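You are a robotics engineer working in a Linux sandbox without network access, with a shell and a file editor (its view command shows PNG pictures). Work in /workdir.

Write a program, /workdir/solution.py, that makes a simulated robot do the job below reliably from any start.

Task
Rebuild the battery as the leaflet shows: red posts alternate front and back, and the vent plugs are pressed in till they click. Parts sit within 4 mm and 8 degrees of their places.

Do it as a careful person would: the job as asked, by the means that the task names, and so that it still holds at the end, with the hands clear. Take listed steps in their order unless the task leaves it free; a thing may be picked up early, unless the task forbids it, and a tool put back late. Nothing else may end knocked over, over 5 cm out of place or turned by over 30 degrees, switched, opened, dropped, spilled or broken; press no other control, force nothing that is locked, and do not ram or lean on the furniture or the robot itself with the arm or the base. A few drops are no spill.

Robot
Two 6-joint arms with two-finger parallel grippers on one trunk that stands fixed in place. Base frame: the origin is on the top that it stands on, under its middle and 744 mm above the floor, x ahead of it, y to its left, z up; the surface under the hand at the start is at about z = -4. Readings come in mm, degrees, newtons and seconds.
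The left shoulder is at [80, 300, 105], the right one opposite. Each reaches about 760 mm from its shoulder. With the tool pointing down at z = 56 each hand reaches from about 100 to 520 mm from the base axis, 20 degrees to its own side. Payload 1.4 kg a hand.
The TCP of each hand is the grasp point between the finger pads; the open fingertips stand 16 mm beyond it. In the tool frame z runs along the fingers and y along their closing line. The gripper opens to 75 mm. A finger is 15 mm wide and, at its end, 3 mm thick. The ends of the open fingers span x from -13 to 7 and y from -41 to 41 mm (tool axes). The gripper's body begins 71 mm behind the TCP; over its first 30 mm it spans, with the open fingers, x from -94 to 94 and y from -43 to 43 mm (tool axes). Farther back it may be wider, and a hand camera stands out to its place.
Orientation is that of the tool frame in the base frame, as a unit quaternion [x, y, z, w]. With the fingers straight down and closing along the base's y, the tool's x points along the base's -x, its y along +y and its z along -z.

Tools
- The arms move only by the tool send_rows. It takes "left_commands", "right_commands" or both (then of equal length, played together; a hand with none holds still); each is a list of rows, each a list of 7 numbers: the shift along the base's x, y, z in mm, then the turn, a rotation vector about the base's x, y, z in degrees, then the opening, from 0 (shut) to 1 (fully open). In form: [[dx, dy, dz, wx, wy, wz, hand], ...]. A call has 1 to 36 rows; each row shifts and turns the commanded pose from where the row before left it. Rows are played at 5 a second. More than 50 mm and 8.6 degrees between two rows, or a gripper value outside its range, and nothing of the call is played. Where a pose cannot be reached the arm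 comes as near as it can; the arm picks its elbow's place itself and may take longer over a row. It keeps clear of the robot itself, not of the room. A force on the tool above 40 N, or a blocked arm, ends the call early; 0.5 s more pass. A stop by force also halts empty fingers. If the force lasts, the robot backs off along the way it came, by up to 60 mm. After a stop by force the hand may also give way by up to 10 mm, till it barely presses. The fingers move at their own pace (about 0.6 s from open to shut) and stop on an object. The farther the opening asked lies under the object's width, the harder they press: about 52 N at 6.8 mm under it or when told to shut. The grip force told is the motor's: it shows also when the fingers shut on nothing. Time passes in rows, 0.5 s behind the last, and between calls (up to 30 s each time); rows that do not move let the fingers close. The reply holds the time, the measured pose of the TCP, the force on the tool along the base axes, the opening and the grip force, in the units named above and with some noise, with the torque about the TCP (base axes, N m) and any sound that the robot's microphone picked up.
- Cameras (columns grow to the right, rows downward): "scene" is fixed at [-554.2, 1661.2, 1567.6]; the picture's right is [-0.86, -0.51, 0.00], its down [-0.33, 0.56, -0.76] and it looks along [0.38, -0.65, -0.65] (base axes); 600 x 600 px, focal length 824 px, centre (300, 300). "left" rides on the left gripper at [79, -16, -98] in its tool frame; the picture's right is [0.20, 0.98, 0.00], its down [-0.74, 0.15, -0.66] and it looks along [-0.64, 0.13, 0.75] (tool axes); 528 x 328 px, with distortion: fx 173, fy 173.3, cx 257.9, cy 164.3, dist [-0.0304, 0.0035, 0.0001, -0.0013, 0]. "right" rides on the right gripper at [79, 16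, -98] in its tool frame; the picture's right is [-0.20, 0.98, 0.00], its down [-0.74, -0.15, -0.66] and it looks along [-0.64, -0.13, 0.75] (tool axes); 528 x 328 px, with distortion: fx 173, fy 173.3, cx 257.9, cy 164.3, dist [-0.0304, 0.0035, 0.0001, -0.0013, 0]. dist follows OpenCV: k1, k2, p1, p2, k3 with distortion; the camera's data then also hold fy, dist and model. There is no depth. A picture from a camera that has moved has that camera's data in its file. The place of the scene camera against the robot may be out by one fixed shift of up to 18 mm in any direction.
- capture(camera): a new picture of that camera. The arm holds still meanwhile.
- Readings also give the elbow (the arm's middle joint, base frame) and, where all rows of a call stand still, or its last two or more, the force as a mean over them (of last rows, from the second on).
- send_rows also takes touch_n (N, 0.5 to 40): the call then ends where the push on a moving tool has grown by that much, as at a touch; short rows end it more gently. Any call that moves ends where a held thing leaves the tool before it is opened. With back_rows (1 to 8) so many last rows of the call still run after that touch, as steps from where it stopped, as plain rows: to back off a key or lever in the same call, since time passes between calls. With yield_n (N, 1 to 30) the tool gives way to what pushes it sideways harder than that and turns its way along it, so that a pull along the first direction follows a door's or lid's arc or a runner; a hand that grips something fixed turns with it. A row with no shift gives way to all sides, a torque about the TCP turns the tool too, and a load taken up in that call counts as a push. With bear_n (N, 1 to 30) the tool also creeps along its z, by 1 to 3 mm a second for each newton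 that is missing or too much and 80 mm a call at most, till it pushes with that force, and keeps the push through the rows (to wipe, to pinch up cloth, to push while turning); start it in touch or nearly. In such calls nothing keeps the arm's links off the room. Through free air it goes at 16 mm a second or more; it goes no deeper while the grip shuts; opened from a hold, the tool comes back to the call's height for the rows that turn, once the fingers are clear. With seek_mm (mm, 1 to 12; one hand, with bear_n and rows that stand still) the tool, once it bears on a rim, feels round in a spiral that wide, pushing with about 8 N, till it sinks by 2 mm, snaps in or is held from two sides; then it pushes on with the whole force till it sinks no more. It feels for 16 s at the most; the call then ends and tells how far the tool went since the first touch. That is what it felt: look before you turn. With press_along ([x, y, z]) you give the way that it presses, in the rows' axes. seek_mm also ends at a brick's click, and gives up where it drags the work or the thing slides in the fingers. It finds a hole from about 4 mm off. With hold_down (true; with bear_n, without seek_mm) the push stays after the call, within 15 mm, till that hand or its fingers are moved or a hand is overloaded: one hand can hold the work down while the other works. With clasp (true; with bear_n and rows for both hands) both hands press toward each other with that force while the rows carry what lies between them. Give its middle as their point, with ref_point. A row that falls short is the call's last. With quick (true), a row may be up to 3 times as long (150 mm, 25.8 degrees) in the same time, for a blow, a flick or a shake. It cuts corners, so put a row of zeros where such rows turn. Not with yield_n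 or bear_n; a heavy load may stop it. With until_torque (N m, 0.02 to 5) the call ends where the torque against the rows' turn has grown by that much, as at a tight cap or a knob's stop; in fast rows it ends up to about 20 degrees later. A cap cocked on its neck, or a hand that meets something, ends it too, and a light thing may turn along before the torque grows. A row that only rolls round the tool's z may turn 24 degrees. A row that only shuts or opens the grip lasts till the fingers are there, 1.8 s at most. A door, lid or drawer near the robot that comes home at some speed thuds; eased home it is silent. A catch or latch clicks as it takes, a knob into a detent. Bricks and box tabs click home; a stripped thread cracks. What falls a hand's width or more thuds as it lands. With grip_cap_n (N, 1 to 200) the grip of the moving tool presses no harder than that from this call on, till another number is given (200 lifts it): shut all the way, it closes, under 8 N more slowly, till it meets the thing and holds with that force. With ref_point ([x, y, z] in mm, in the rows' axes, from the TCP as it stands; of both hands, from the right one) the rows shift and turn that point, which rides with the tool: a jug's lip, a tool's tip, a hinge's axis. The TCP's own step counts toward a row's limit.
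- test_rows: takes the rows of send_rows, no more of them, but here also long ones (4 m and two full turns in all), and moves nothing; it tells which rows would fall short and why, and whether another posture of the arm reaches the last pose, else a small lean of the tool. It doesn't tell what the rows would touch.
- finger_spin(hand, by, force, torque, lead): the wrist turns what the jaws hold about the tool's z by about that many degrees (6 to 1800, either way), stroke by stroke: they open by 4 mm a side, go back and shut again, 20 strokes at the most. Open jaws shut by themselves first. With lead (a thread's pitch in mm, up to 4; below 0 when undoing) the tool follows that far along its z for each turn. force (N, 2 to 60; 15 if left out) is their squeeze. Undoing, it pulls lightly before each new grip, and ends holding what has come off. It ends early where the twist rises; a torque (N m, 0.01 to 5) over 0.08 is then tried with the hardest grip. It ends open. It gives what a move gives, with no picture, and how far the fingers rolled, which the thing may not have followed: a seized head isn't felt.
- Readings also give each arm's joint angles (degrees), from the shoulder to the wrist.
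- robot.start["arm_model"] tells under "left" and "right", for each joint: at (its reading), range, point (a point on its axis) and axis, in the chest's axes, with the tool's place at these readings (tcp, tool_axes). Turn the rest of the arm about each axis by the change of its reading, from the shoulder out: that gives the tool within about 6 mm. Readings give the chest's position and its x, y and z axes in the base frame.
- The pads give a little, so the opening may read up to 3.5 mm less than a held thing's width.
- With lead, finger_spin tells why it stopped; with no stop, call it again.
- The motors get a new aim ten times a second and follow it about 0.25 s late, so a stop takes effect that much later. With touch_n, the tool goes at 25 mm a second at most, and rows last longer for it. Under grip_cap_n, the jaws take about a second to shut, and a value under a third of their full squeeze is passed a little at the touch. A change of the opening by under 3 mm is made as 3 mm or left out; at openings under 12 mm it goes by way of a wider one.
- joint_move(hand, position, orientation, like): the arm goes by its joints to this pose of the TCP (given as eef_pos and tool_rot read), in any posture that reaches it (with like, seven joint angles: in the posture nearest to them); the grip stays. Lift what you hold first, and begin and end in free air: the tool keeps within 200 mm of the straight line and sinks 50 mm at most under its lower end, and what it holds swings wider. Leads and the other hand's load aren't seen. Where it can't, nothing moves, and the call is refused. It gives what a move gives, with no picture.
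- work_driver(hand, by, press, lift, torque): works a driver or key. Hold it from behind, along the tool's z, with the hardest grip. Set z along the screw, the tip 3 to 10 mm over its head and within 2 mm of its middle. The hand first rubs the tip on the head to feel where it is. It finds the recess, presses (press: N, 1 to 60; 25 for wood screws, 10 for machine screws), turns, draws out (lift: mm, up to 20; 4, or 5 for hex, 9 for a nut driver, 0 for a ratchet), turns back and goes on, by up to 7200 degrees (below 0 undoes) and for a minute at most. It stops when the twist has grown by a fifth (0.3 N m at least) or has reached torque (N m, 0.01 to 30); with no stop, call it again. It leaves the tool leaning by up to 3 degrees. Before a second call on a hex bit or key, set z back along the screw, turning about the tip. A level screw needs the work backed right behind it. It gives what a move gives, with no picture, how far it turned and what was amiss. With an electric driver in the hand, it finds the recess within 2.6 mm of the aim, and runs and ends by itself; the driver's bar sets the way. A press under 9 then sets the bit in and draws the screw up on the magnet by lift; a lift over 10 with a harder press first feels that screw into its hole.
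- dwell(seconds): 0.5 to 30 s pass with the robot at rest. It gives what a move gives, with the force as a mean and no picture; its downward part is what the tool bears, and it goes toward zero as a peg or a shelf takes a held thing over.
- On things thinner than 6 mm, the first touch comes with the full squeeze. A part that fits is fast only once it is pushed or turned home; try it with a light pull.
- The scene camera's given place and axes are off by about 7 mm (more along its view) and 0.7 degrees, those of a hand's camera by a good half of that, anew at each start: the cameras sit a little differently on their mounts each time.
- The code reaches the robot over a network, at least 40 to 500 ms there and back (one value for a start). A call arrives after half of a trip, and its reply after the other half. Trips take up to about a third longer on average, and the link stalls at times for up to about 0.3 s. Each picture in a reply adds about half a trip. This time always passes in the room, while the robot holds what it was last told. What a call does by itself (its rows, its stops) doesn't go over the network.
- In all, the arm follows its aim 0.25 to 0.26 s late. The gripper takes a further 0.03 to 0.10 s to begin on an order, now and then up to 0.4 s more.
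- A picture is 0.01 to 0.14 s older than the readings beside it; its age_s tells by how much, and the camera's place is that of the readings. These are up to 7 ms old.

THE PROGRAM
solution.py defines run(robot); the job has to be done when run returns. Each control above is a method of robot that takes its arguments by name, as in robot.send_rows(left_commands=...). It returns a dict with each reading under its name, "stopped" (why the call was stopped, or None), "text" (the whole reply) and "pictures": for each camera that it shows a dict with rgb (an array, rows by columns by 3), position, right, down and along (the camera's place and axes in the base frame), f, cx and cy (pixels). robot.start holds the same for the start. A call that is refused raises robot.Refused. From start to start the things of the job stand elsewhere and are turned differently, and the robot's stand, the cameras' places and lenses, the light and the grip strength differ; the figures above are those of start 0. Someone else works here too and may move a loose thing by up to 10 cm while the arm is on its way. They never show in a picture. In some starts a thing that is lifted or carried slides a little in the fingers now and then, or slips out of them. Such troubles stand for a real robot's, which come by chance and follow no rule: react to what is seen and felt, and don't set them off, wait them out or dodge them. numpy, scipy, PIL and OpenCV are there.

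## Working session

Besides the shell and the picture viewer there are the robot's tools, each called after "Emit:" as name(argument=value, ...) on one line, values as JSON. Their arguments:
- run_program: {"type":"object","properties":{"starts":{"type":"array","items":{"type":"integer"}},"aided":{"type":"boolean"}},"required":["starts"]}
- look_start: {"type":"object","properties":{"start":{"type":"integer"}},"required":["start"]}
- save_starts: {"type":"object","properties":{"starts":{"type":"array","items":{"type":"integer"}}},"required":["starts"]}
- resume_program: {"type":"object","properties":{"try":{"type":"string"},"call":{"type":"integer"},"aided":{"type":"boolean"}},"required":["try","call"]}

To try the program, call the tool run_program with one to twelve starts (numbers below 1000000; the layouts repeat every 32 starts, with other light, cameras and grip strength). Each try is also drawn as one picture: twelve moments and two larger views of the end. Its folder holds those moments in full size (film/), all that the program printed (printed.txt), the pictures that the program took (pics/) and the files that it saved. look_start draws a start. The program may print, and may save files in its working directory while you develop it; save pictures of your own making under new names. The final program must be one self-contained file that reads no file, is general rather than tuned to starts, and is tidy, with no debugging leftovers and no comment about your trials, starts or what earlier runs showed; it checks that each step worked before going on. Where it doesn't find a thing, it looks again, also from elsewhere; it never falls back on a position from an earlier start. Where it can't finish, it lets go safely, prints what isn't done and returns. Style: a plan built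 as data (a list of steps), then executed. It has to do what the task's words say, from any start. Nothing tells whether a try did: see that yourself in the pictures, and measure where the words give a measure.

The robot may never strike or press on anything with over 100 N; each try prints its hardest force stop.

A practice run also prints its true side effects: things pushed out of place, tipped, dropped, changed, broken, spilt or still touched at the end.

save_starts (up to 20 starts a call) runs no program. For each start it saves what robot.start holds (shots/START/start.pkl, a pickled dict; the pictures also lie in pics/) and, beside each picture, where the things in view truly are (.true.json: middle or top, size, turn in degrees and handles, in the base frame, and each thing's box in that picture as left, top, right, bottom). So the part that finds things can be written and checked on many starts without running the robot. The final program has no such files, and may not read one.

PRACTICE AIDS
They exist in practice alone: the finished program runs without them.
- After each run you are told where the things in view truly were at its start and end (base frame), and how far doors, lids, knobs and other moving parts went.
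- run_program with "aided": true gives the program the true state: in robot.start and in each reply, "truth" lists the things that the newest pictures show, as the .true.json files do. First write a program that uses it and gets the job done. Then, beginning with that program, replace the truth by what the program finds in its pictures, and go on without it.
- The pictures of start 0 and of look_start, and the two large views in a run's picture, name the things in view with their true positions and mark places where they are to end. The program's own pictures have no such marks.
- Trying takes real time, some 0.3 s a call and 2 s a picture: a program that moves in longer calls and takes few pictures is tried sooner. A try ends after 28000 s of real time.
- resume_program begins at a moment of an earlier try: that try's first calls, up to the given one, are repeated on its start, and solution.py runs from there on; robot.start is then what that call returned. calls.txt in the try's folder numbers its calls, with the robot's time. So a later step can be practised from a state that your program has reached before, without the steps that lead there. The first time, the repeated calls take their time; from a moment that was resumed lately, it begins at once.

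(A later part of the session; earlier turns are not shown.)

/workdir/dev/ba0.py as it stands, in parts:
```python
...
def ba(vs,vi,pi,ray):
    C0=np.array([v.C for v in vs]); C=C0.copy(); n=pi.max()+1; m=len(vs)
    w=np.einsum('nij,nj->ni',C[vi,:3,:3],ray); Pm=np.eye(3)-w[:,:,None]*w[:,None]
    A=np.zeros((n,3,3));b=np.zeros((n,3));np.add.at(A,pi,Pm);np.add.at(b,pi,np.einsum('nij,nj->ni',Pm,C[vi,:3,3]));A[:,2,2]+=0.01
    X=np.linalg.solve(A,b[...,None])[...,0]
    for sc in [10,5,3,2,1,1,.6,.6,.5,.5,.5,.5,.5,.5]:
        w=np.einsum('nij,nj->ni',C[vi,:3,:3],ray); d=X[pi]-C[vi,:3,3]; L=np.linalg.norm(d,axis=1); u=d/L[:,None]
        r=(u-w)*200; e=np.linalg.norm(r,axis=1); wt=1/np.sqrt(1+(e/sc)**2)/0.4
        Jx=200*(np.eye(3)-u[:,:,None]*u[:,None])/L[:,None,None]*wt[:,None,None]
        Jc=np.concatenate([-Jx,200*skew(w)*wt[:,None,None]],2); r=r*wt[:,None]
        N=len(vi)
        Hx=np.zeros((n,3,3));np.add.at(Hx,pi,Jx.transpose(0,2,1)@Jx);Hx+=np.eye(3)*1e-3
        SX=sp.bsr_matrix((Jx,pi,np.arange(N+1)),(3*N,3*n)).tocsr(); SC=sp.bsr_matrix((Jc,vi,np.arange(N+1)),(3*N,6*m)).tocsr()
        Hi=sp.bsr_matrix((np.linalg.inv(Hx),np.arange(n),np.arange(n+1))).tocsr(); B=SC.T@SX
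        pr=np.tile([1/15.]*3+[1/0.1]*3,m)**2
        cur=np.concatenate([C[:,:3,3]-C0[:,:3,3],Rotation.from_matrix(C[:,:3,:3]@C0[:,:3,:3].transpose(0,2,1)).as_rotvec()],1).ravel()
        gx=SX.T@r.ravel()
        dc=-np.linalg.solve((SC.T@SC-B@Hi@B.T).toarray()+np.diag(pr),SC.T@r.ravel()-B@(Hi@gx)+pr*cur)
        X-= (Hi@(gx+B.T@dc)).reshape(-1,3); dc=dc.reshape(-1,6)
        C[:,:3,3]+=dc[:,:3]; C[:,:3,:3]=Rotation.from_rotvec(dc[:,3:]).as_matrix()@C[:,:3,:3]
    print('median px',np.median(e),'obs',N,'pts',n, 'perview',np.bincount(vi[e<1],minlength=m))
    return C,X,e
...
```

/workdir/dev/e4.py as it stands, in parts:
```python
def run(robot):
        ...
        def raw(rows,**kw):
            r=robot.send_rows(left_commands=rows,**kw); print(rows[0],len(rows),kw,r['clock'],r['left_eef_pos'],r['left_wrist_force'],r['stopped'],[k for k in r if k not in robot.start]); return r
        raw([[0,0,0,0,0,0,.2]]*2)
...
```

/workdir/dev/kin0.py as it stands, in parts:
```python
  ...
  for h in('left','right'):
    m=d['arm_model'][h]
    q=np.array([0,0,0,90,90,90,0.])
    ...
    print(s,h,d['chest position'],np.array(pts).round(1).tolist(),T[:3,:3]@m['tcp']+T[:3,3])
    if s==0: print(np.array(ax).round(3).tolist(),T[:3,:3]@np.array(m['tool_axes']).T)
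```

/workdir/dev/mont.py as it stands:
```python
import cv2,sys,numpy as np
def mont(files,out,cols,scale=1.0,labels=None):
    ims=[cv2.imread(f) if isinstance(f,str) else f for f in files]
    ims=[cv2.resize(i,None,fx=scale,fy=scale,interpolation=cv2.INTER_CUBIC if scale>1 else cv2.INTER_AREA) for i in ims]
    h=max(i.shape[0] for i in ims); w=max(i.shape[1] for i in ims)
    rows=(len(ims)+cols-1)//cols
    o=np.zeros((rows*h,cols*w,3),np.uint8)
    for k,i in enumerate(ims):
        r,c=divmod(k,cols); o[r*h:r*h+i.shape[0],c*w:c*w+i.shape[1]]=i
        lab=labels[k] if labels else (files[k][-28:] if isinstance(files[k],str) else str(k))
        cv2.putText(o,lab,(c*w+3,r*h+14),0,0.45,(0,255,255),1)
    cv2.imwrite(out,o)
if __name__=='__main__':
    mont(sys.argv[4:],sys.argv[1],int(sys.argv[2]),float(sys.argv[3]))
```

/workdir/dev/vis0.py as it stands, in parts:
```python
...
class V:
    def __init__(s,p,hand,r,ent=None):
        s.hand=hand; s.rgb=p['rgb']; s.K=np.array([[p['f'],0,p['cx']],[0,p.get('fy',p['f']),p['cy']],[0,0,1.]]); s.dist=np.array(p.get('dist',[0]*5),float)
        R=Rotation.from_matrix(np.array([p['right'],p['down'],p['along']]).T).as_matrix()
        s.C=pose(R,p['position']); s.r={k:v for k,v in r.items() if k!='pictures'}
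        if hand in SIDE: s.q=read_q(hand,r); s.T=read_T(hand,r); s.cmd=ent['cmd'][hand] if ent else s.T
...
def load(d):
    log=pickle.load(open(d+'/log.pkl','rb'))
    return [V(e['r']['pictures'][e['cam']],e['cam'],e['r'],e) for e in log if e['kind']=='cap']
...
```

```bash
mkdir -p /workdir/dev/src; cd /workdir/dev; cat > src/a_geometry.py <<'E'
"""Rebuilds the battery: six plate packs, the lid, five links, six vent plugs and the plus cover.

Both hand cameras first survey the bench. The survey calibrates the arms and yields a model of the
bench and its parts. The plan, a list of steps, is then carried out: each part is looked at, taken,
measured in the fingers, set in its place and checked there.
"""
from dataclasses import dataclass, field

import cv2
import numpy as np
from scipy import ndimage, sparse
from scipy.sparse.csgraph import connected_components
from scipy.spatial.transform import Rotation

cv2.setNumThreads(1)

# --------------------------------------------------------------------------------------------------
# Geometry and the arms' kinematics (mm and degrees; poses are 4 x 4 matrices in the base frame)
# --------------------------------------------------------------------------------------------------

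SIDE = {"left": 1.0, "right": -1.0}
UP = np.array([0.0, 0.0, 1.0])
TOOL_DOWN = np.diag([-1.0, 1.0, -1.0])
UPPER_ARM, FOREARM, WRIST_DROP = 264.0, np.array([245.0, 0.0, 60.0]), 74.0
WRIST_TO_TCP = np.array([44.0, 0.0, 166.3])
JOINT_LOW = np.array([-140.0, -86.0, 4.0, -86.0, -86.0, -116.5])
JOINT_HIGH = np.array([140.0, 116.0, 173.0, 87.0, 86.0, 116.5])
FULL_OPENING = 75.0


def turn(axis, degrees):
    """Rotation matrices about a coordinate axis (0, 1 or 2), for one angle or an array of them."""
    angle = np.radians(degrees)
    i, j = (axis + 1) % 3, (axis + 2) % 3
    rot = np.zeros(np.shape(angle) + (3, 3))
    rot[..., axis, axis] = 1.0
    rot[..., i, i] = rot[..., j, j] = np.cos(angle)
    rot[..., j, i] = np.sin(angle)
    rot[..., i, j] = -rot[..., j, i]
    return rot


def pose(rot=np.eye(3), place=(0.0, 0.0, 0.0)):
    out = np.zeros(np.broadcast_shapes(np.shape(rot)[:-2], np.shape(place)[:-1]) + (4, 4))
    out[..., :3, :3], out[..., :3, 3], out[..., 3, 3] = rot, place, 1.0
    return out


def shift(x=0.0, y=0.0, z=0.0):
    return pose(place=(x, y, z))


def inv(frame):
    return np.linalg.inv(frame)


def apply(frame, points):
    """Points (n x 3) given in a frame, or in each of several frames, in the outer axes."""
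    return np.asarray(points) @ np.swapaxes(frame[..., :3, :3], -1, -2) + frame[..., None, :3, 3]


def norm(vectors):
    return np.sqrt(np.sum(np.square(vectors), axis=-1))


def unit(vectors):
    return vectors / np.maximum(norm(vectors), 1e-9)[..., None]


def wrap(degrees):
    return (degrees + 180.0) % 360.0 - 180.0


def heading(vector):
    return np.degrees(np.arctan2(vector[..., 1], vector[..., 0]))


def angle_between(a, b):
    return np.degrees(np.arccos(np.clip(np.sum(a * b, axis=-1), -1.0, 1.0)))


def to_rotvec(rot):
    return np.degrees(Rotation.from_matrix(rot).as_rotvec())


def from_rotvec(vector):
    return Rotation.from_rotvec(np.radians(vector)).as_matrix()


def nudged(frame, step):
    """The frame shifted and turned about its own origin by a 6-vector in base axes."""
    step = np.asarray(step, float)
    return pose(from_rotvec(step[..., 3:]) @ frame[..., :3, :3], frame[..., :3, 3] + step[..., :3])


def difference(a, b):
    """The 6-vector that nudges frame b onto frame a."""
    turned = to_rotvec(a[..., :3, :3] @ np.swapaxes(b[..., :3, :3], -1, -2))
    return np.concatenate([a[..., :3, 3] - b[..., :3, 3], turned], axis=-1)


def cross_matrices(vectors):
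    return np.cross(np.eye(3), vectors[..., None, :])


def arm_base(hand):
    return np.array([60.0, 300.0 * SIDE[hand], 105.0])


def arm_chain(hand, joints):
    """For joint angles (... x 6): a point on each joint's axis, the axes, and the tool's pose."""
    q = np.moveaxis(np.asarray(joints, float), -1, 0)
    swing = turn(2, q[0])
    shoulder = arm_base(hand) + 20.0 * swing[..., 0]
    elbow = shoulder + UPPER_ARM * (swing @ turn(1, q[1]))[..., 2]
    knuckle = elbow + swing @ turn(1, q[1] + q[2] - 90.0) @ FOREARM
    pitched = swing @ turn(1, q[1] + q[2] + q[3] - 180.0)
    wrist = knuckle - WRIST_DROP * pitched[..., 2]
    leaned = pitched @ turn(0, q[4])
    tool = leaned @ turn(2, q[5]) @ TOOL_DOWN
    points = [shoulder - 20.0 * swing[..., 0], shoulder, elbow, knuckle, wrist, wrist]
    axes = [swing[..., 2], swing[..., 1], swing[..., 1], swing[..., 1], pitched[..., 0], leaned[..., 2]]
    return np.stack(points, -2), np.stack(axes, -2), pose(tool, wrist + tool @ WRIST_TO_TCP)


def forward(hand, joints):
    return arm_chain(hand, joints)[2]


def inverse(hand, tool):
    """Joint angles for one tool pose or an array of them; NaN beyond the arm's length."""
    rot = tool[..., :3, :3]
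    wrist = tool[..., :3, 3] - rot @ WRIST_TO_TCP - arm_base(hand)
    swing = heading(wrist)
    rest = turn(2, -swing) @ rot @ TOOL_DOWN
    pitch = np.arctan2(rest[..., 0, 2], rest[..., 2, 2])
    lean = np.degrees(np.arcsin(np.clip(-rest[..., 1, 2], -1.0, 1.0)))
    roll = np.degrees(np.arctan2(rest[..., 1, 0], rest[..., 1, 1]))
    out = norm(wrist[..., :2]) - 20.0 + WRIST_DROP * np.sin(pitch)
    rise = wrist[..., 2] + WRIST_DROP * np.cos(pitch)
    fore, span = norm(FOREARM), np.hypot(out, rise)
    span = np.where((span > 40.0) & (span < UPPER_ARM + fore - 1.0), span, np.nan)
    shoulder = np.degrees(np.arctan2(out, rise)
                          - np.arccos((UPPER_ARM ** 2 + span ** 2 - fore ** 2) / (2 * UPPER_ARM * span)))
    elbow = 180.0 + np.degrees(np.arctan2(FOREARM[2], FOREARM[0])
                               - np.arccos((UPPER_ARM ** 2 + fore ** 2 - span ** 2) / (2 * UPPER_ARM * fore)))
    return np.stack([swing, shoulder, elbow, np.degrees(pitch) + 180.0 - shoulder - elbow, lean, roll], -1)


def joint_margin(joints):
    """Degrees left to the nearest joint limit; far below zero where there is no solution."""
    return np.nan_to_num(np.minimum(joints - JOINT_LOW, JOINT_HIGH - joints), nan=-999.0).min(axis=-1)


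def gravity_torques(points, axes, tool, load):
    """Torques (N m) of the links' weight, and of a load (kg) at the TCP, about the joints."""
    masses = np.array([1.24, 0.85, 0.46, 0.35, 0.7, load])
    shoulder, elbow, knuckle, wrist = (points[..., k, :] for k in (1, 2, 3, 4))
    centres = np.stack([(shoulder + elbow) / 2, (elbow + knuckle) / 2, (knuckle + 3 * wrist) / 4, wrist,
                        wrist + tool[..., :3, :3] @ [8.0, 0.0, 70.0], tool[..., :3, 3]], -2)
    carried = masses * (np.arange(6)[None, :] + 1 >= np.arange(6)[:, None])
    lever = carried @ centres - carried.sum(1)[:, None] * points
    return 0.00981 * (lever[..., 0] * axes[..., 1] - lever[..., 1] * axes[..., 0])

E
cat > src/b_camera.py <<'E'

# --------------------------------------------------------------------------------------------------
# Pictures and the calibration of the arms
# --------------------------------------------------------------------------------------------------


class View:
    """A picture of a hand camera, with the joint readings it was taken at and its true pose."""

    def __init__(self, hand, picture, calibration, opening, load=0.0):
        self.hand, self.rgb, self.opening, self.load = hand, np.asarray(picture["rgb"], np.uint8), opening, load
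        self.focal = np.array([picture["f"], picture.get("fy", picture["f"])])
        self.centre = np.array([picture["cx"], picture["cy"]])
        self.distortion = np.array(picture.get("dist", np.zeros(5)), float)
        self.joints = inverse(hand, told_camera_pose(picture) @ inv(calibration.told_mount))
        self.pose = calibration.true_tool(self.joints, load) @ calibration.mount
        self.clear = np.ones(self.rgb.shape[:2], np.uint8)

    def project(self, points):
        """Pixel coordinates of points in the base frame."""
        local = (points - self.pose[:3, 3]) @ self.pose[:3, :3]
        depth = np.maximum(local[..., 2], 1e-3)
        x, y = local[..., 0] / depth, local[..., 1] / depth
        k1, k2, p1, p2, _ = self.distortion
        r2 = np.minimum(x * x + y * y, 6.0)
        gain = 1.0 + r2 * (k1 + k2 * r2) + 2 * (p1 * np.clip(y, -3, 3) + p2 * np.clip(x, -3, 3))
        return np.stack([x * gain + p2 * r2, y * gain + p1 * r2], -1) * self.focal + self.centre

    def rays(self, pixels):
        """Unit directions, in the base frame, of the rays through pixels (n x 2)."""
        matrix = np.array([[self.focal[0], 0, self.centre[0]], [0, self.focal[1], self.centre[1]], [0, 0, 1]])
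        flat = cv2.undistortPoints(np.asarray(pixels, float).reshape(-1, 1, 2), matrix, self.distortion)[:, 0]
        return unit(np.column_stack([flat, np.ones(len(flat))]) @ self.pose[:3, :3].T)


def told_camera_pose(picture):
    axes = np.column_stack([picture["right"], picture["down"], picture["along"]])
    return pose(Rotation.from_matrix(axes).as_matrix(), picture["position"])


def sample(image, pixels, how=cv2.INTER_LINEAR):
    """The image's values at pixel coordinates (... x 2); zero outside it."""
    flat = np.clip(pixels, -9, 9999).astype(np.float32).reshape(-1, 2)
    count = len(flat)
    padded = np.zeros(((count // 256 + 1) * 256, 2), np.float32)
    padded[:count] = flat
    values = cv2.remap(image, padded.reshape(-1, 256, 2), None, how)
    return values.reshape((-1,) + image.shape[2:])[:count].reshape(pixels.shape[:-1] + image.shape[2:])


class Calibration:
    """How one arm's true joint angles and its camera's mount differ from what the robot tells."""

    SAG = np.array([0.0, 0.08, 0.08, 0.8, 0.8, 0.8])
    SPREAD = np.concatenate([[3.0] * 3, [0.3] * 3, [1.5, 1.5, 1.5, 3.0, 3.0, 3.0], [1e-3, 0.05, 0.05, 0.4, 0.4, 0.4]])

    def __init__(self, hand, start):
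        model = start["arm_model"][hand]
        tool = pose(Rotation.from_matrix(np.transpose(model["tool_axes"])).as_matrix(), start[hand + "_eef_pos"])
        self.hand = hand
        self.told_mount = inv(tool) @ told_camera_pose(start["pictures"][hand])
        self.errors = np.zeros(len(self.SPREAD))

    @property
    def mount(self):
        return nudged(self.told_mount, self.errors[:6])

    def joint_errors(self, joints, load):
        torques = gravity_torques(*arm_chain(self.hand, joints), load)
        return self.errors[6:12] + (self.SAG + self.errors[12:18]) * torques

    def true_tool(self, joints, load=0.0):
        return forward(self.hand, joints + self.joint_errors(joints, load))

    def reading_for(self, true_joints, load=0.0):
        """The joint readings at which the joints truly stand at the given angles."""
        return true_joints - self.joint_errors(true_joints - self.errors[6:12], load)

    def camera_and_slopes(self, view, slack):
        """The camera's pose, and how it moves with the errors and with the joints' slack in this view."""
        points, axes, tool = arm_chain(self.hand, view.joints + self.joint_errors(view.joints, view.load) + slack)
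        camera = tool @ self.mount
        by_joint = np.vstack([np.radians(np.cross(axes, camera[:3, 3] - points)).T, axes.T])
        by_mount = np.kron(np.eye(2), tool[:3, :3])
        torques = gravity_torques(points, axes, tool, view.load)
        return camera, np.hstack([by_mount, by_joint, by_joint * torques]), by_joint


def bench_features(view, cell=1.8, half=250):
    """SIFT features of the picture laid flat on the bench: their places there and descriptors."""
    steps = (np.arange(2 * half, dtype=np.float32) - half) * cell
    x, y = np.meshgrid(view.pose[0, 3] + steps, view.pose[1, 3] + steps)
    pixels = view.project(np.stack([x, y, 0 * x], -1)).astype(np.float32)
    flat = cv2.remap(cv2.cvtColor(view.rgb, cv2.COLOR_RGB2GRAY), pixels, None, cv2.INTER_CUBIC,
                     borderMode=cv2.BORDER_REPLICATE)
    usable = cv2.erode(cv2.remap(view.clear, pixels, None, cv2.INTER_NEAREST), np.ones((9, 9)))
    sift = cv2.SIFT_create(1400, contrastThreshold=0.012, enable_precise_upscale=True)
    keys = list({key.pt: key for key in sift.detect(flat, usable) if key.size < 12}.values())
    if len(keys) < 10:
        return np.zeros((0, 3)), np.zeros((0, 128), np.float32)
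    for key in keys:
        key.angle = 0.0
    keys, descriptors = sift.compute(flat, keys)
    places = (np.array([key.pt for key in keys]) - half) * cell + view.pose[:2, 3]
    return np.column_stack([places, np.zeros(len(places))]), np.sqrt(descriptors / descriptors.sum(1, keepdims=True))


def match_features(a, b, rays_a, rays_b, reach):
    """Index pairs of features that look alike and agree with one relative pose of the two cameras."""
    none = np.zeros((0, 2), int)
    if min(len(rays_a), len(rays_b)) < 10:
        return none
    likeness = a[1] @ b[1].T
    first, second = np.arange(len(likeness)), likeness.argmax(1)
    best = likeness[first, second]
    mutual = likeness.max(0)[second] <= best
    likeness[first, second] = 0.0
    good = mutual & (best > 0.88) & (1 - best < 0.6 * (1 - likeness.max(1))) & (norm(a[0] - b[0][second]) < reach)
    first, second = first[good], second[good]
    if len(first) < 12:
        return none
    _, agree = cv2.findEssentialMat(rays_a[first, :2] / rays_a[first, 2:], rays_b[second, :2] / rays_b[second, 2:],
                                    np.eye(3), cv2.USAC_FAST, 0.99, 0.006, 300)
    return none if agree is None or agree.sum() < 12 else np.column_stack([first, second])[agree.ravel() > 0]


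def feature_tracks(views):
    """Sightings of points seen in several views: the view, the point and the ray in camera axes."""
    features = [bench_features(view) for view in views]
    rays = [unit(apply(inv(view.pose), found[0])) for view, found in zip(views, features)]
    starts = np.cumsum([0] + [len(r) for r in rays])
    pairs = []
    for a in range(len(views)):
        for b in range(a):
            apart = norm(views[a].pose[:3, 3] - views[b].pose[:3, 3])
            if apart < 450.0:
                matches = match_features(features[a], features[b], rays[a], rays[b], 80.0 + 0.6 * apart)
                pairs.append(matches + [starts[a], starts[b]])
    pairs = np.vstack(pairs)
    graph = sparse.coo_matrix((np.ones(len(pairs)), pairs.T), (starts[-1], starts[-1]))
    track = connected_components(graph, directed=False)[1]
    view = np.repeat(np.arange(len(views)), np.diff(starts))
    sightings = np.bincount(track)
    distinct = np.bincount(np.unique(track * len(views) + view) // len(views))
    keep = ((sightings >= 3) & (sightings == distinct))[track]
    return view[keep], np.unique(track[keep], return_inverse=True)[1], np.vstack(rays)[keep]


def calibrate(views, calibrations, slack_spread=0.12):
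    """Bundle adjustment of the arms' errors; sets the views' poses and returns the points seen."""
    view, point, ray = feature_tracks(views)
    count, size = point.max() + 1, len(Calibration.SPREAD)
    block = {hand: slice(k * size, (k + 1) * size) for k, hand in enumerate(SIDE)}
    stiffness = np.concatenate([Calibration.SPREAD, Calibration.SPREAD, np.full(6 * len(views), slack_spread)]) ** -2.0
    state = np.zeros(len(stiffness))
    rows = np.arange(len(view) + 1)
    places = None
    for scale in (20.0, 10.0, 5.0, 3.0, 2.0, 1.0, 1.0, 0.6, 0.6, 0.5, 0.5, 0.5, 0.5):
        slopes = np.zeros((len(views), 6, len(state)))
        for k, each in enumerate(views):
            own = slice(2 * size + 6 * k, 2 * size + 6 * k + 6)
            calibrations[each.hand].errors = state[block[each.hand]].copy()
            each.pose, slopes[k, :, block[each.hand]], slopes[k, :, own] = \
                calibrations[each.hand].camera_and_slopes(each, state[own])
        slopes = slopes.reshape(-1, len(state))
        cameras = np.array([each.pose for each in views])[view]
        seen = np.einsum("nij,nj->ni", cameras[:, :3, :3], ray)
        if scale > 4.0:
            across = np.eye(3) - seen[:, :, None] * seen[:, None, :]
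            left, right = np.tile(np.diag([1e-6, 1e-6, 0.01]), (count, 1, 1)), np.zeros((count, 3, 1))
            np.add.at(left, point, across)
            np.add.at(right, point, across @ cameras[:, :3, 3:])
            places = np.linalg.solve(left, right)[..., 0]
        offset = places[point] - cameras[:, :3, 3]
        toward = unit(offset)
        miss = 200.0 * norm(toward - seen)
        weight = (500.0 / np.sqrt(1.0 + (miss / scale) ** 2) / max(1.0, scale))[:, None, None]
        by_place = weight * (np.eye(3) - toward[:, :, None] * toward[:, None, :]) / norm(offset)[:, None, None]
        by_camera = np.concatenate([-by_place, weight * np.radians(cross_matrices(seen))], 2)
        residual = ((toward - seen) * weight[:, 0]).ravel()
        curvature = np.tile(np.eye(3) * 1e-3, (count, 1, 1))
        np.add.at(curvature, point, by_place.transpose(0, 2, 1) @ by_place)
        softness = sparse.bsr_matrix((np.linalg.inv(curvature), np.arange(count), np.arange(count + 1))).tocsr()
        by_place = sparse.bsr_matrix((by_place, point, rows), (3 * len(view), 3 * count)).tocsr()
        by_camera = sparse.bsr_matrix((by_camera, view, rows), (3 * len(view), 6 * len(views))).tocsr()
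        coupling, pull = by_camera.T @ by_place, by_place.T @ residual
        normal = slopes.T @ (by_camera.T @ by_camera - coupling @ softness @ coupling.T).toarray() @ slopes
        gradient = slopes.T @ (by_camera.T @ residual - coupling @ (softness @ pull))
        step = -np.linalg.solve(normal + np.diag(stiffness), gradient + stiffness * state)
        state += step
        places -= (softness @ (pull + coupling.T @ (slopes @ step))).reshape(-1, 3)
    calibrate.debug = (state, miss, view, normal + np.diag(stiffness))
    return places[np.bincount(point, miss < 0.8) >= 3]

E
cat > dl.py <<'E'
import glob,pickle,json,re,time,sys,os
for _f in sorted(glob.glob('/workdir/dev/src/*.py')): exec(compile(open(_f).read(),_f,'exec'))
from mont import mont
np.set_printoptions(precision=2,suppress=True,linewidth=220)
def startof(d):
    s=int(re.search(r'start(\d+)',d).group(1)); return pickle.load(open(f'/workdir/shots/{s}/start.pkl','rb'))
def loadp(d):
    st=startof(d); cal={h:Calibration(h,st) for h in SIDE}; out=[]
    for f in sorted(glob.glob(d+'/pics/*.png'),key=lambda f:int(f.split('/')[-1].split('_')[0])):
        h=f[:-4].split('_')[-1]
        if h=='scene': continue
        p=json.load(open(f[:-3]+'json')); p['rgb']=cv2.imread(f)[...,::-1].copy()
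        v=View(h,p,cal[h],75.); v.file=f; out.append(v)
    return out,cal
def truth(d):
    s=int(re.search(r'start(\d+)',d).group(1))%32; return json.load(open(f'/workdir/shots/{s}/pics/000_scene.true.json'))['things']
E
cat > t2.py <<'E'
from dl import *
for d in sys.argv[1:]:
    vs,cal=loadp(d)
    if '007' in d: vs=vs[:42]
    for h in SIDE:
        a=np.array([v.rgb for v in vs if v.hand==h]).astype(np.int16); g=(a.max(3)<110)&(a.max(3)-a.min(3)<14)
        m=1-cv2.dilate((g.mean(0)>0.8).astype(np.uint8),np.ones((9,9)))
        for v in vs:
            if v.hand==h: v.clear=m
    t=time.time(); P=calibrate(vs,cal,0.2); st,miss,vi,H=calibrate.debug
    print(d,time.time()-t,len(P),np.median(miss)); print(st[:36].reshape(2,18)); print(np.sqrt(np.diag(np.linalg.inv(H)))[:18])
    sl=st[36:].reshape(-1,6); print('slack',sl.std(0))
    hh,e=np.histogram(P[:,2],np.arange(-15.5,12)); print(dict(zip(range(-15,12),hh.tolist())),min(t['foot_top_z'][0] for t in truth(d) if t['tilt']==0))
    for h in SIDE:
        ix=[i for i,v in enumerate(vs) if v.hand==h]; q=np.array([vs[i].joints for i in ix]); dq=np.diff(q,axis=0); sg=np.sign(dq)*(abs(dq)>3)
        print(h,'dir corr',(sg*sl[ix[1:]]).sum(0)/abs(sg).sum(0), 'mount',cal[h].mount[:3,3],to_rotvec(cal[h].mount[:3,:3]),'told',cal[h].told_mount[:3,3],to_rotvec(cal[h].told_mount[:3,:3]))
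    pickle.dump(([v.pose for v in vs],{h:cal[h].errors for h in SIDE},P),open(d+'/cal.pkl','wb'))
E
python3 t2.py ../runs/006_start{20,2,29} ../runs/007_start22
```

```text
../runs/006_start20 13.053378343582153 1286 0.30506599052037886
[[-0.22  3.15 -0.01  0.02 -0.29 -0.05 -1.54  0.51 -0.25  0.89 -1.18 -2.    0.   -0.04  0.   -0.29  0.03  0.  ]
 [-3.07 -3.03  4.5  -0.01 -0.5   0.03 -1.17  0.28  0.23  5.68 -1.39  2.34  0.   -0.01 -0.    0.13  0.54 -0.02]]
[0.32 0.65 0.7  0.04 0.07 0.29 0.07 0.12 0.31 0.2  0.06 0.3  0.   0.02 0.05 0.18 0.29 0.4 ]
slack [0.13 0.06 0.07 0.09 0.1  0.08]
{-15: 10, -14: 21, -13: 18, -12: 24, -11: 26, -10: 29, -9: 38, -8: 36, -7: 40, -6: 30, -5: 32, -4: 32, -3: 21, -2: 23, -1: 24, 0: 19, 1: 23, 2: 24, 3: 34, 4: 20, 5: 24, 6: 16, 7: 17, 8: 14, 9: 17, 10: 18, 11: 18} -9.0
left dir corr [-0.12  0.01  0.01 -0.03 -0.06 -0.05] mount [ 79.71 -13.66 -96.97] [-34.48 -28.21  74.68] told [ 79.92 -16.81 -96.94] [-34.29 -27.97  74.81]
right dir corr [-0.08 -0.02  0.05  0.11 -0.12 -0.  ] mount [ 74.89  13.61 -93.41] [-29.85 -36.63  96.88] told [ 77.95  16.64 -97.91] [-29.41 -36.26  96.93]
../runs/006_start2 11.62955927848816 1656 0.28031920245635134
[[-3.1   1.69  4.12 -0.03 -0.16 -0.    0.61 -0.33  0.6   1.35  1.67 -2.4   0.    0.04 -0.    0.12  0.46  0.  ]
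 [ 1.13 -0.62 -0.43  0.37  0.47 -0.03  1.18  0.06  0.56 -1.8   0.08  4.52  0.   -0.   -0.   -0.24  0.05 -0.03]]
[0.32 0.64 0.71 0.04 0.07 0.29 0.07 0.12 0.32 0.2  0.06 0.3  0.   0.02 0.05 0.18 0.29 0.4 ]
slack [0.12 0.08 0.11 0.09 0.06 0.09]
{-15: 42, -14: 42, -13: 26, -12: 29, -11: 40, -10: 34, -9: 30, -8: 30, -7: 30, -6: 30, -5: 37, -4: 40, -3: 25, -2: 21, -1: 32, 0: 23, 1: 22, 2: 15, 3: 18, 4: 13, 5: 20, 6: 15, 7: 34, 8: 19, 9: 17, 10: 15, 11: 6} -9.0
left dir corr [-0.1  -0.    0.06  0.18 -0.05 -0.05] mount [ 76.92 -14.56 -92.83] [-34.46 -28.09  74.68] told [ 80.   -16.25 -96.93] [-34.32 -27.97  74.71]
right dir corr [-0.09 -0.02  0.03 -0.16 -0.04 -0.02] mount [ 79.09  15.99 -98.52] [-28.82 -36.2   96.74] told [ 77.96  16.61 -98.07] [-29.48 -36.25  96.83]
../runs/006_start29 14.228073596954346 1516 0.26463829388981197
[[-1.8   1.5   0.55  0.28  0.14 -0.03 -1.8   0.37  0.05  2.46  2.33  0.18  0.    0.01 -0.   -0.13  0.19  0.01]
 [ 5.64 -2.32 -0.78  0.17 -0.17  0.05 -0.96  0.44  1.3   3.92 -0.92  2.07  0.    0.   -0.    0.11  0.08 -0.02]]
[0.33 0.64 0.72 0.04 0.07 0.29 0.07 0.12 0.32 0.2  0.06 0.3  0.   0.02 0.05 0.18 0.29 0.4 ]
slack [0.14 0.09 0.12 0.1  0.14 0.1 ]
{-15: 32, -14: 24, -13: 29, -12: 25, -11: 35, -10: 24, -9: 20, -8: 23, -7: 25, -6: 21, -5: 20, -4: 18, -3: 31, -2: 38, -1: 30, 0: 30, 1: 20, 2: 16, 3: 14, 4: 14, 5: 14, 6: 8, 7: 14, 8: 22, 9: 25, 10: 19, 11: 10} -9.0
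left dir corr [-0.11 -0.03  0.04  0.   -0.06 -0.03] mount [ 78.   -14.74 -96.68] [-34.1  -28.    74.62] told [ 79.79 -16.24 -97.16] [-34.42 -27.95  74.7 ]
right dir corr [-0.09 -0.03  0.09  0.18 -0.1  -0.04] mount [ 83.24  14.41 -99.11] [-29.6  -36.5   96.78] told [ 77.58  16.74 -98.27] [-29.57 -36.23  96.83]
../runs/007_start22 6.1693267822265625 613 0.22624288117183539
[[-2.71  0.88  3.77 -0.19 -0.1  -0.01 -1.02  0.2  -0.38 -3.43  0.68  0.27  0.   -0.04 -0.01 -0.48  0.06  0.  ]
 [ 0.73  0.06 -2.79  0.03  0.22  0.   -0.93  0.07 -0.29 -1.25 -0.   -0.27  0.   -0.03 -0.   -0.44  0.1   0.01]]
[0.35 0.68 0.87 0.06 0.07 0.29 0.1  0.23 0.44 0.32 0.09 0.31 0.   0.02 0.05 0.24 0.3  0.4 ]
slack [0.1  0.05 0.04 0.06 0.06 0.07]
{-15: 0, -14: 0, -13: 0, -12: 0, -11: 1, -10: 1, -9: 3, -8: 5, -7: 7, -6: 2, -5: 7, -4: 16, -3: 11, -2: 9, -1: 15, 0: 14, 1: 7, 2: 13, 3: 13, 4: 21, 5: 7, 6: 16, 7: 17, 8: 26, 9: 15, 10: 12, 11: 6} -3.0
left dir corr [-0.07 -0.01 -0.01  0.01  0.01  0.01] mount [ 77.2  -15.63 -93.25] [-34.55 -27.94  74.74] told [ 79.9  -16.51 -97.02] [-34.32 -27.98  74.72]
right dir corr [-0.08  0.01  0.    0.   -0.03 -0.  ] mount [  78.63   16.73 -100.83] [-29.26 -36.12  96.89] told [ 77.91  16.67 -98.04] [-29.48 -36.25  96.87]
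```

```bash
cd /workdir/dev; cat >> dl.py <<'E'
def loadc(d):
    vs,cal=loadp(d); Ps,err,P=pickle.load(open(d+'/cal.pkl','rb'))
    for h in SIDE: cal[h].errors=err[h]
    for v in vs: v.pose=cal[v.hand].true_tool(v.joints)@cal[v.hand].mount
    for v,p in zip(vs,Ps): v.pose=p
    return vs,cal
def crop(rgb,x0,y0,x1,y1,s,gamma=1.0,grid=10,pts=None):
    im=cv2.resize((255*(rgb[y0:y1,x0:x1,::-1]/255.)**gamma).astype(np.uint8),None,fx=s,fy=s,interpolation=cv2.INTER_CUBIC)
    if grid:
        for x in range(-(-x0//grid)*grid,x1,grid):
            X=int((x-x0+.5)*s); cv2.putText(im,str(x),(X-10,10),0,.35,(0,255,255))
            for y in range(-(-y0//grid)*grid,y1,grid):
                Y=int((y-y0+.5)*s); cv2.circle(im,(X,Y),1,(0,255,255),-1)
                if x-x0<grid: cv2.putText(im,str(y),(0,Y+4),0,.35,(0,255,255))
    if pts is not None:
        for p in pts: cv2.circle(im,(int((p[0]-x0+.5)*s*4-2),int((p[1]-y0+.5)*s*4-2)),4,(255,0,255),-1,cv2.LINE_AA,2)
    return im
E
python3 -c "
from dl import *
vs,cal=loadc('../runs/007_start22')
mont([crop(vs[47].rgb,90,130,410,328,3,.55,20),crop(vs[50].rgb,90,130,410,328,3,.55,20),crop(vs[36].rgb,110,130,430,328,3,.55,20),crop(vs[46].rgb,110,130,430,328,3,.55,20),crop(vs[47].rgb,185,130,320,185,7,.55),crop(vs[49].rgb,215,130,295,170,12,.55)],'../view/a.png',2,labels=['']*6)"
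```

```text
(no output)
```

View /workdir/view/a.png

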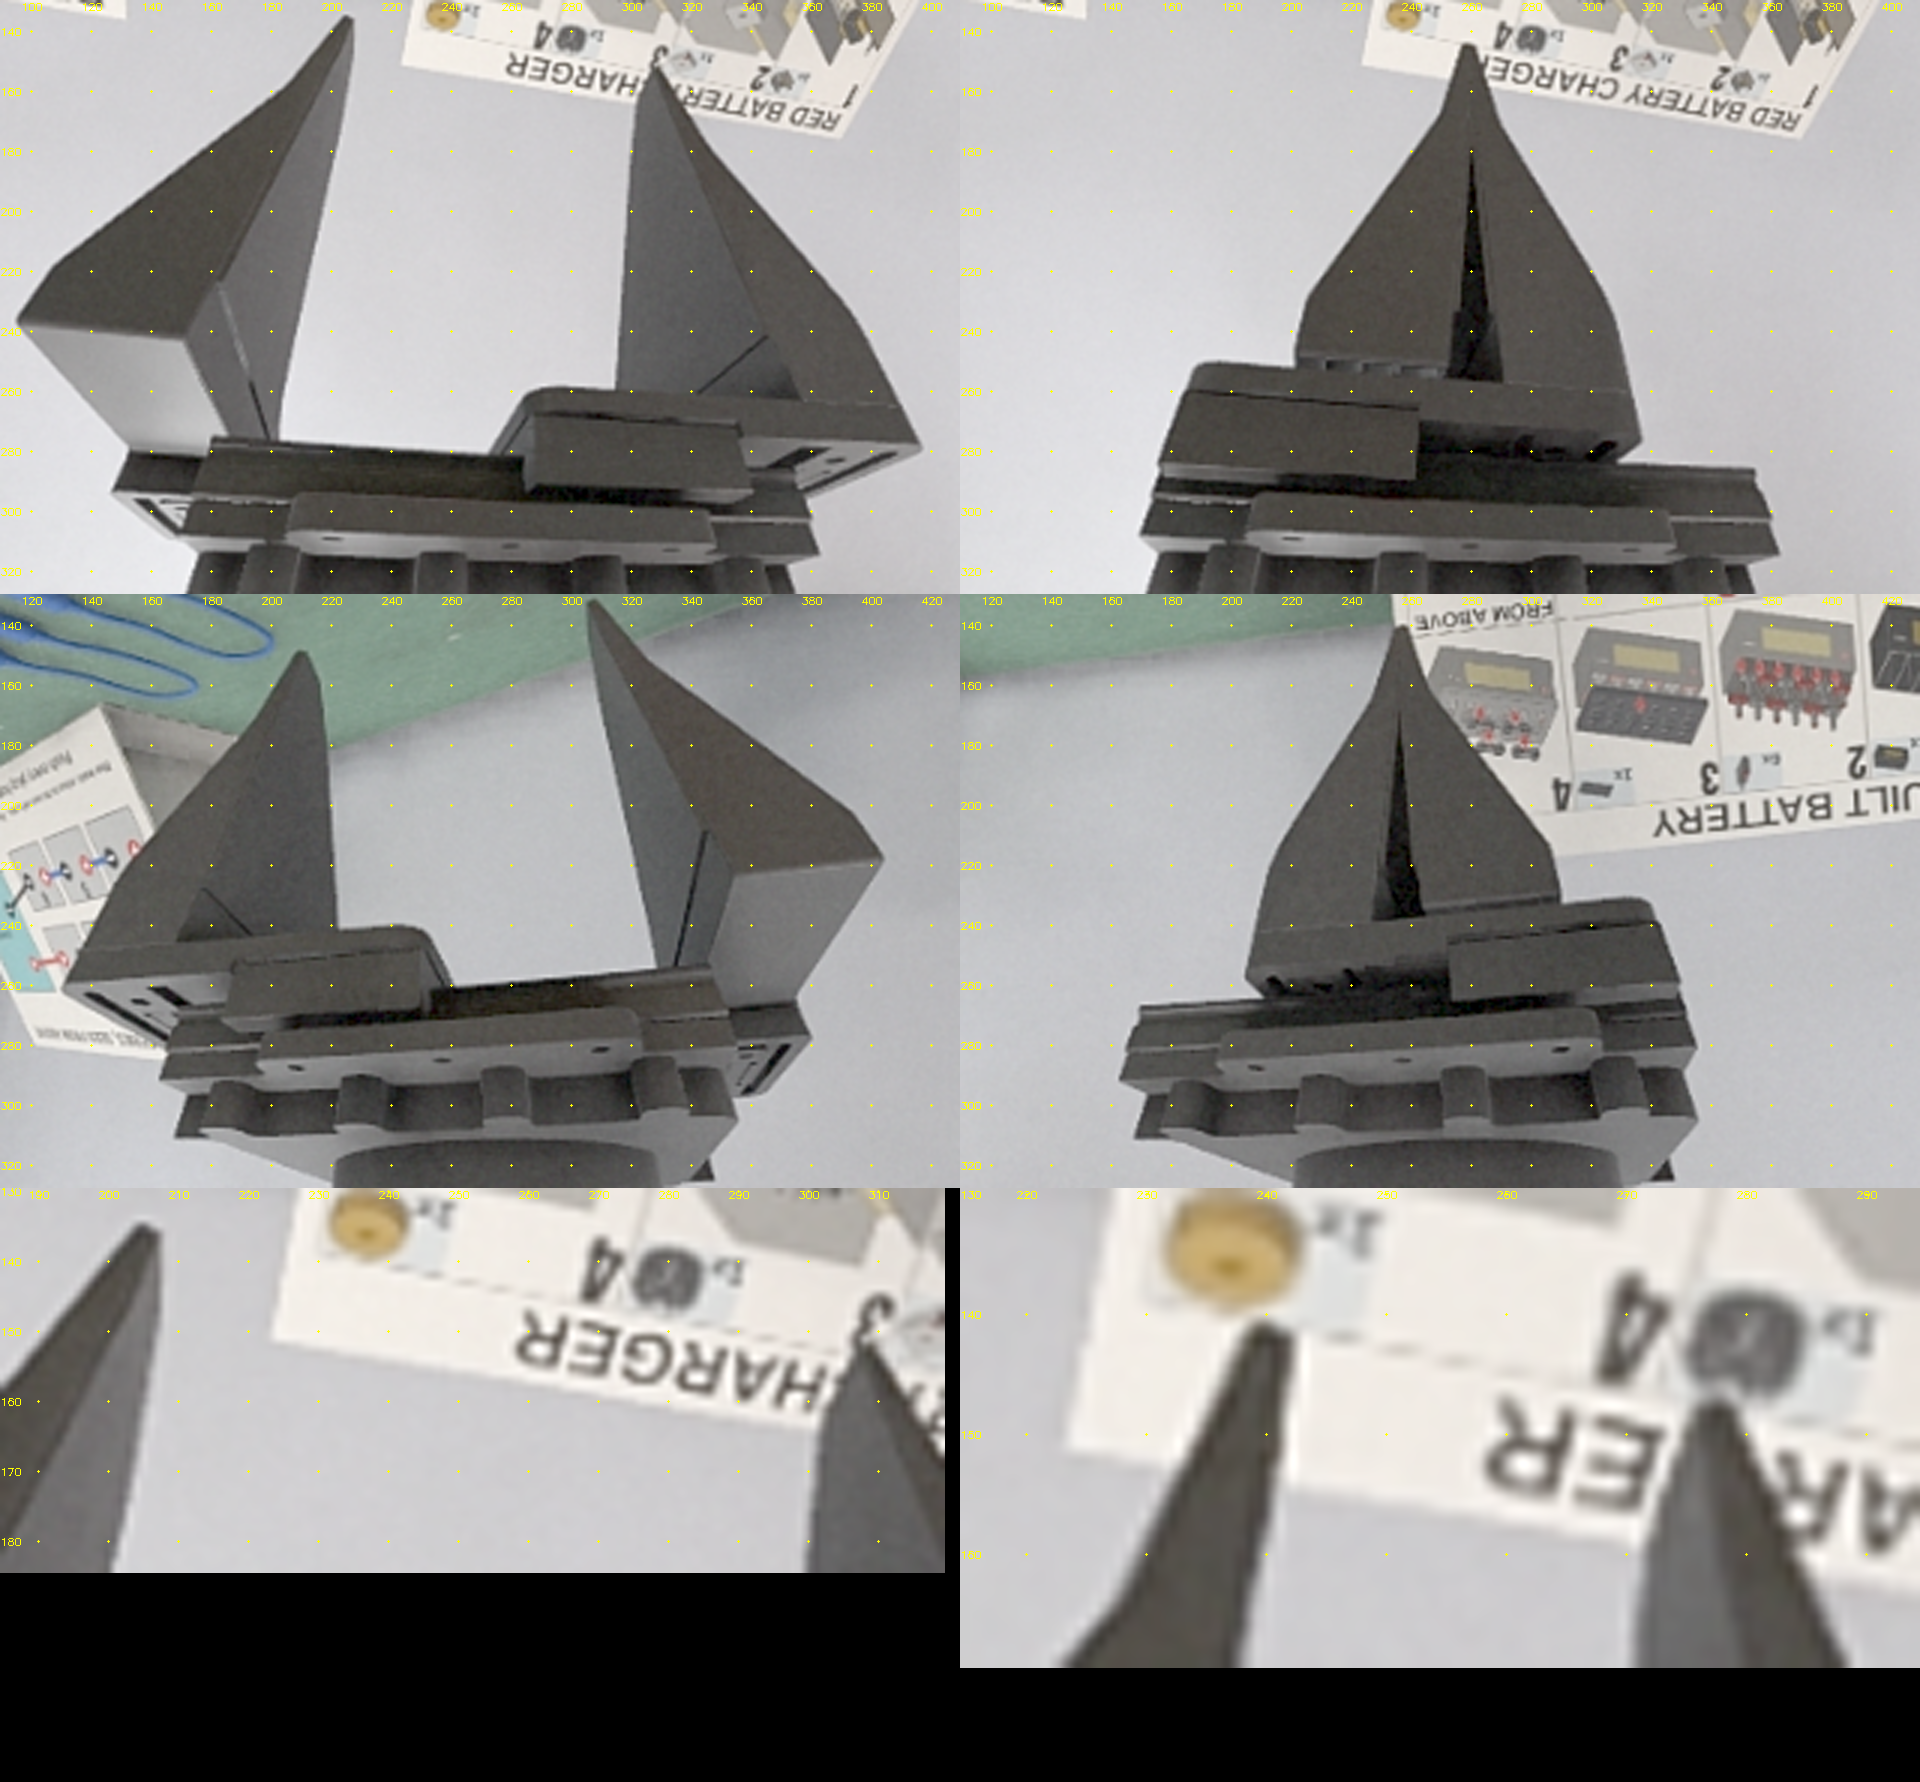

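```bash
cd /workdir/dev; cat >> dl.py <<'E'
def tri(obs):
    A=np.zeros((3,3));b=np.zeros(3)
    for o,r in obs: P=np.eye(3)-np.outer(r,r);A+=P;b+=P@o
    X=np.linalg.solve(A,b); return X,np.array([norm(np.cross(X-o,r)) for o,r in obs])
E
cat > t3.py <<'E'
from dl import *
vs,cal=loadc('../runs/007_start22')
for i in (47,50,36,46): vs[i].pose=cal[vs[i].hand].mount
def ray(i,uv,sgn):
    v=vs[i]; r=v.rays([uv])[0]; o=v.pose[:3,3].copy(); m=np.array([1,SIDE[v.hand]*sgn,1]); o*=m;r*=m
    if i in(47,36): o[1]-=37.5
    return o,r
D={'A tip':(-1,[(204,134.3),(256.5,143.7),(308.5,131.3),(259,139.8)]),'A knee':(-1,[(183.5,159),(249,170),(326.5,153),(265.5,163)]),'A sh':(-1,[(108,218),(205.5,229),(393,201),(305,214)]),'A base':(-1,[(95,236),(201,247),(404.5,217.5),(310,231)]),
'A basein':(-1,[(151,243),None,(354,223.5),None]),'A back':(-1,[(133,280),None,(375,265),None]),
'B tip':(1,[(309.5,152),(261.5,144.5),(209,148.5),(254,140.5)]),'B knee':(1,[(324,175),(270.5,173),(196,170),(246,166)]),'B sh':(1,[(373,233),(307.5,234),(149,225),(212,220)]),'B base':(1,[(397,279),(316.5,276.5),(130,261),(204.5,257)]),
'B carr':(1,[(268,259),(190,250.5),(247,240),(337,230.5)])}
for k,(s,uvs) in D.items(): print(k,*tri([ray(i,uv,s) for i,uv in zip((47,50,36,46),uvs) if uv]))
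for i,s,uvs in ((47,-1,[(207,135.3),(207.3,147),(182.5,276),(162.5,224),(151,243)]),(47,1,[(307,151.5),(301.5,161),(295,259),(345,242)]),(36,-1,[(305.3,132),(329,254),(345,208)]),(36,1,[(212,148.5),(216.5,159),(222.5,241),(177.5,227)])):
    print(i,s,[ (lambda o,r:(o-r*o[1]/r[1]).round(1).tolist())(*ray(i,uv,s)) for uv in uvs])
vs,cal=loadc('../runs/007_start22')
ims=[]
for i,q in ((42,[30,5,68,86,0,0]),(43,[30,5,68,86,0,90]),(44,[30,5,68,86,0,-90])):
    T=cal['right'].true_tool(np.array(q,float))
    if i==42: g=np.array([[x,37,z] for x in range(-100,101,20) for z in range(-200,21,20)])
    else: g=np.array([[-20,y,z] for y in range(-100,101,20) for z in range(-200,21,20)])
    ims.append(crop(vs[i].rgb,170,155,310,290,4,.6,0,vs[i].project(apply(T,g))))
mont(ims,'../view/a.png',3)
E
python3 t3.py
```

```text
A tip [ 7.32  2.24 11.54] [0.36 0.56 0.37 0.5 ]
A knee [  8.6    6.67 -18.3 ] [0.26 0.75 0.54 0.39]
A sh [  8.56  23.25 -57.18] [0.75 0.66 1.07 0.41]
A base [  7.84  23.66 -64.5 ] [0.54 0.55 0.88 0.57]
A basein [ 18.02   0.49 -69.14] [0.56 0.56]
A back [-31.26  19.37 -67.82] [0.69 0.69]
B tip [ 6.9   1.65 12.49] [0.48 0.66 0.64 0.38]
B knee [  3.91   7.73 -10.67] [1.71 2.46 1.94 1.06]
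B sh [  4.76  23.52 -51.47] [1.62 1.88 0.67 0.52]
B base [  7.46  21.57 -71.61] [0.37 0.83 0.91 0.3 ]
B carr [  1.9  -32.48 -63.81] [1.23 4.64 0.94 3.7 ]
47 -1 [[6.2, 0.0, 12.4], [-5.4, 0.0, 14.2], [-56.7, 0.0, -57.8], [15.2, 0.0, -61.1], [17.7, 0.0, -69.1]]
47 1 [[7.1, 0.0, 12.3], [-3.8, 0.0, 13.7], [-46.9, 0.0, -45.4], [11.2, 0.0, -59.2]]
36 -1 [[8.0, 0.0, 10.6], [-40.7, 0.0, -56.5], [19.1, 0.0, -63.1]]
36 1 [[4.8, 0.0, 15.5], [-6.0, -0.0, 14.8], [-46.0, 0.0, -38.4], [10.5, 0.0, -57.6]]
```

View /workdir/view/a.png

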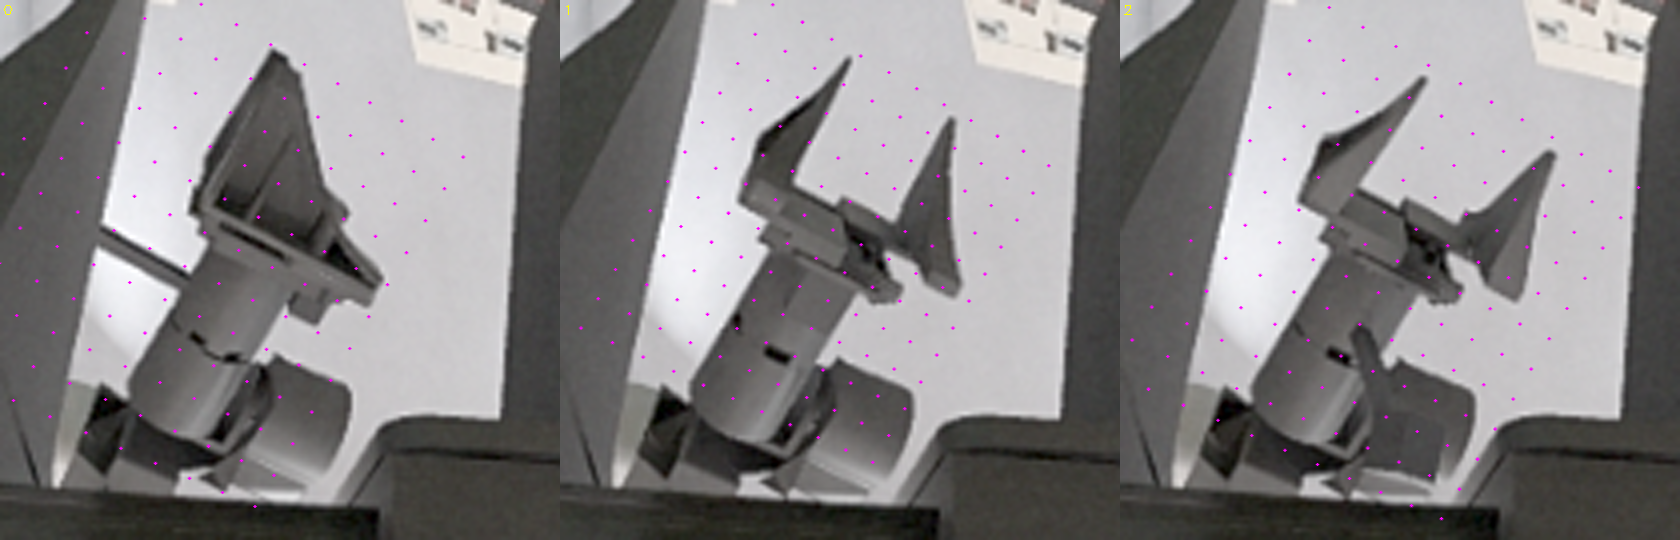

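```bash
cd /workdir/dev; python3 -c "
from dl import *
vs,cal=loadc('../runs/007_start22')
def ortho(v,T,u0,u1,w0,w1,s=6,g=.6):
    U,W=np.meshgrid(np.arange(u0,u1,1/s),np.arange(w1,w0,-1/s)); P=apply(T,np.stack([U,W,0*U],-1).reshape(-1,3)).reshape(U.shape+(3,))
    im=cv2.remap((255*(v.rgb[...,::-1]/255.)**g).astype(np.uint8),v.project(P).astype(np.float32),None,cv2.INTER_CUBIC)
    for u in range(u0,u1,10):
        cv2.putText(im,str(u),(int((u-u0)*s)-8,im.shape[0]-4),0,.35,(0,255,255))
        for w in range(w0,w1,10): cv2.circle(im,(int((u-u0)*s),int((w1-w)*s)),1,(0,255,255),-1); cv2.putText(im,str(w),(0,int((w1-w)*s)),0,.35,(0,255,255))
    return im
def vert(p,yaw,off=0): return pose(turn(2,yaw)@turn(0,90),p)@shift(z=off)
ims=[ortho(vs[26],vert([203,35,-3],9),-50,50,-10,120,5),ortho(vs[28],vert([203,35,-3],9,-12),-50,50,-10,120,5),ortho(vs[28],pose(turn(2,9),[203,35,75]),-50,50,-60,70,5),ortho(vs[27],vert([131,142,-3],137,-38),-50,50,-10,120,5),
ortho(vs[37],pose(turn(2,91),[429,-506,23])@pose(turn(0,7)),-70,70,-100,100,3.3),ortho(vs[41],pose(turn(2,0),[290,-125,87]),-70,70,-100,100,3.3),ortho(vs[31],pose(turn(2,-161),[152,-84,7.5]),-30,30,-30,30,8),ortho(vs[33],vert([298,-243,-3],125),-30,30,-20,40,8)]
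mont(ims,'../view/a.png',4)"
```

```text
(no output)
```

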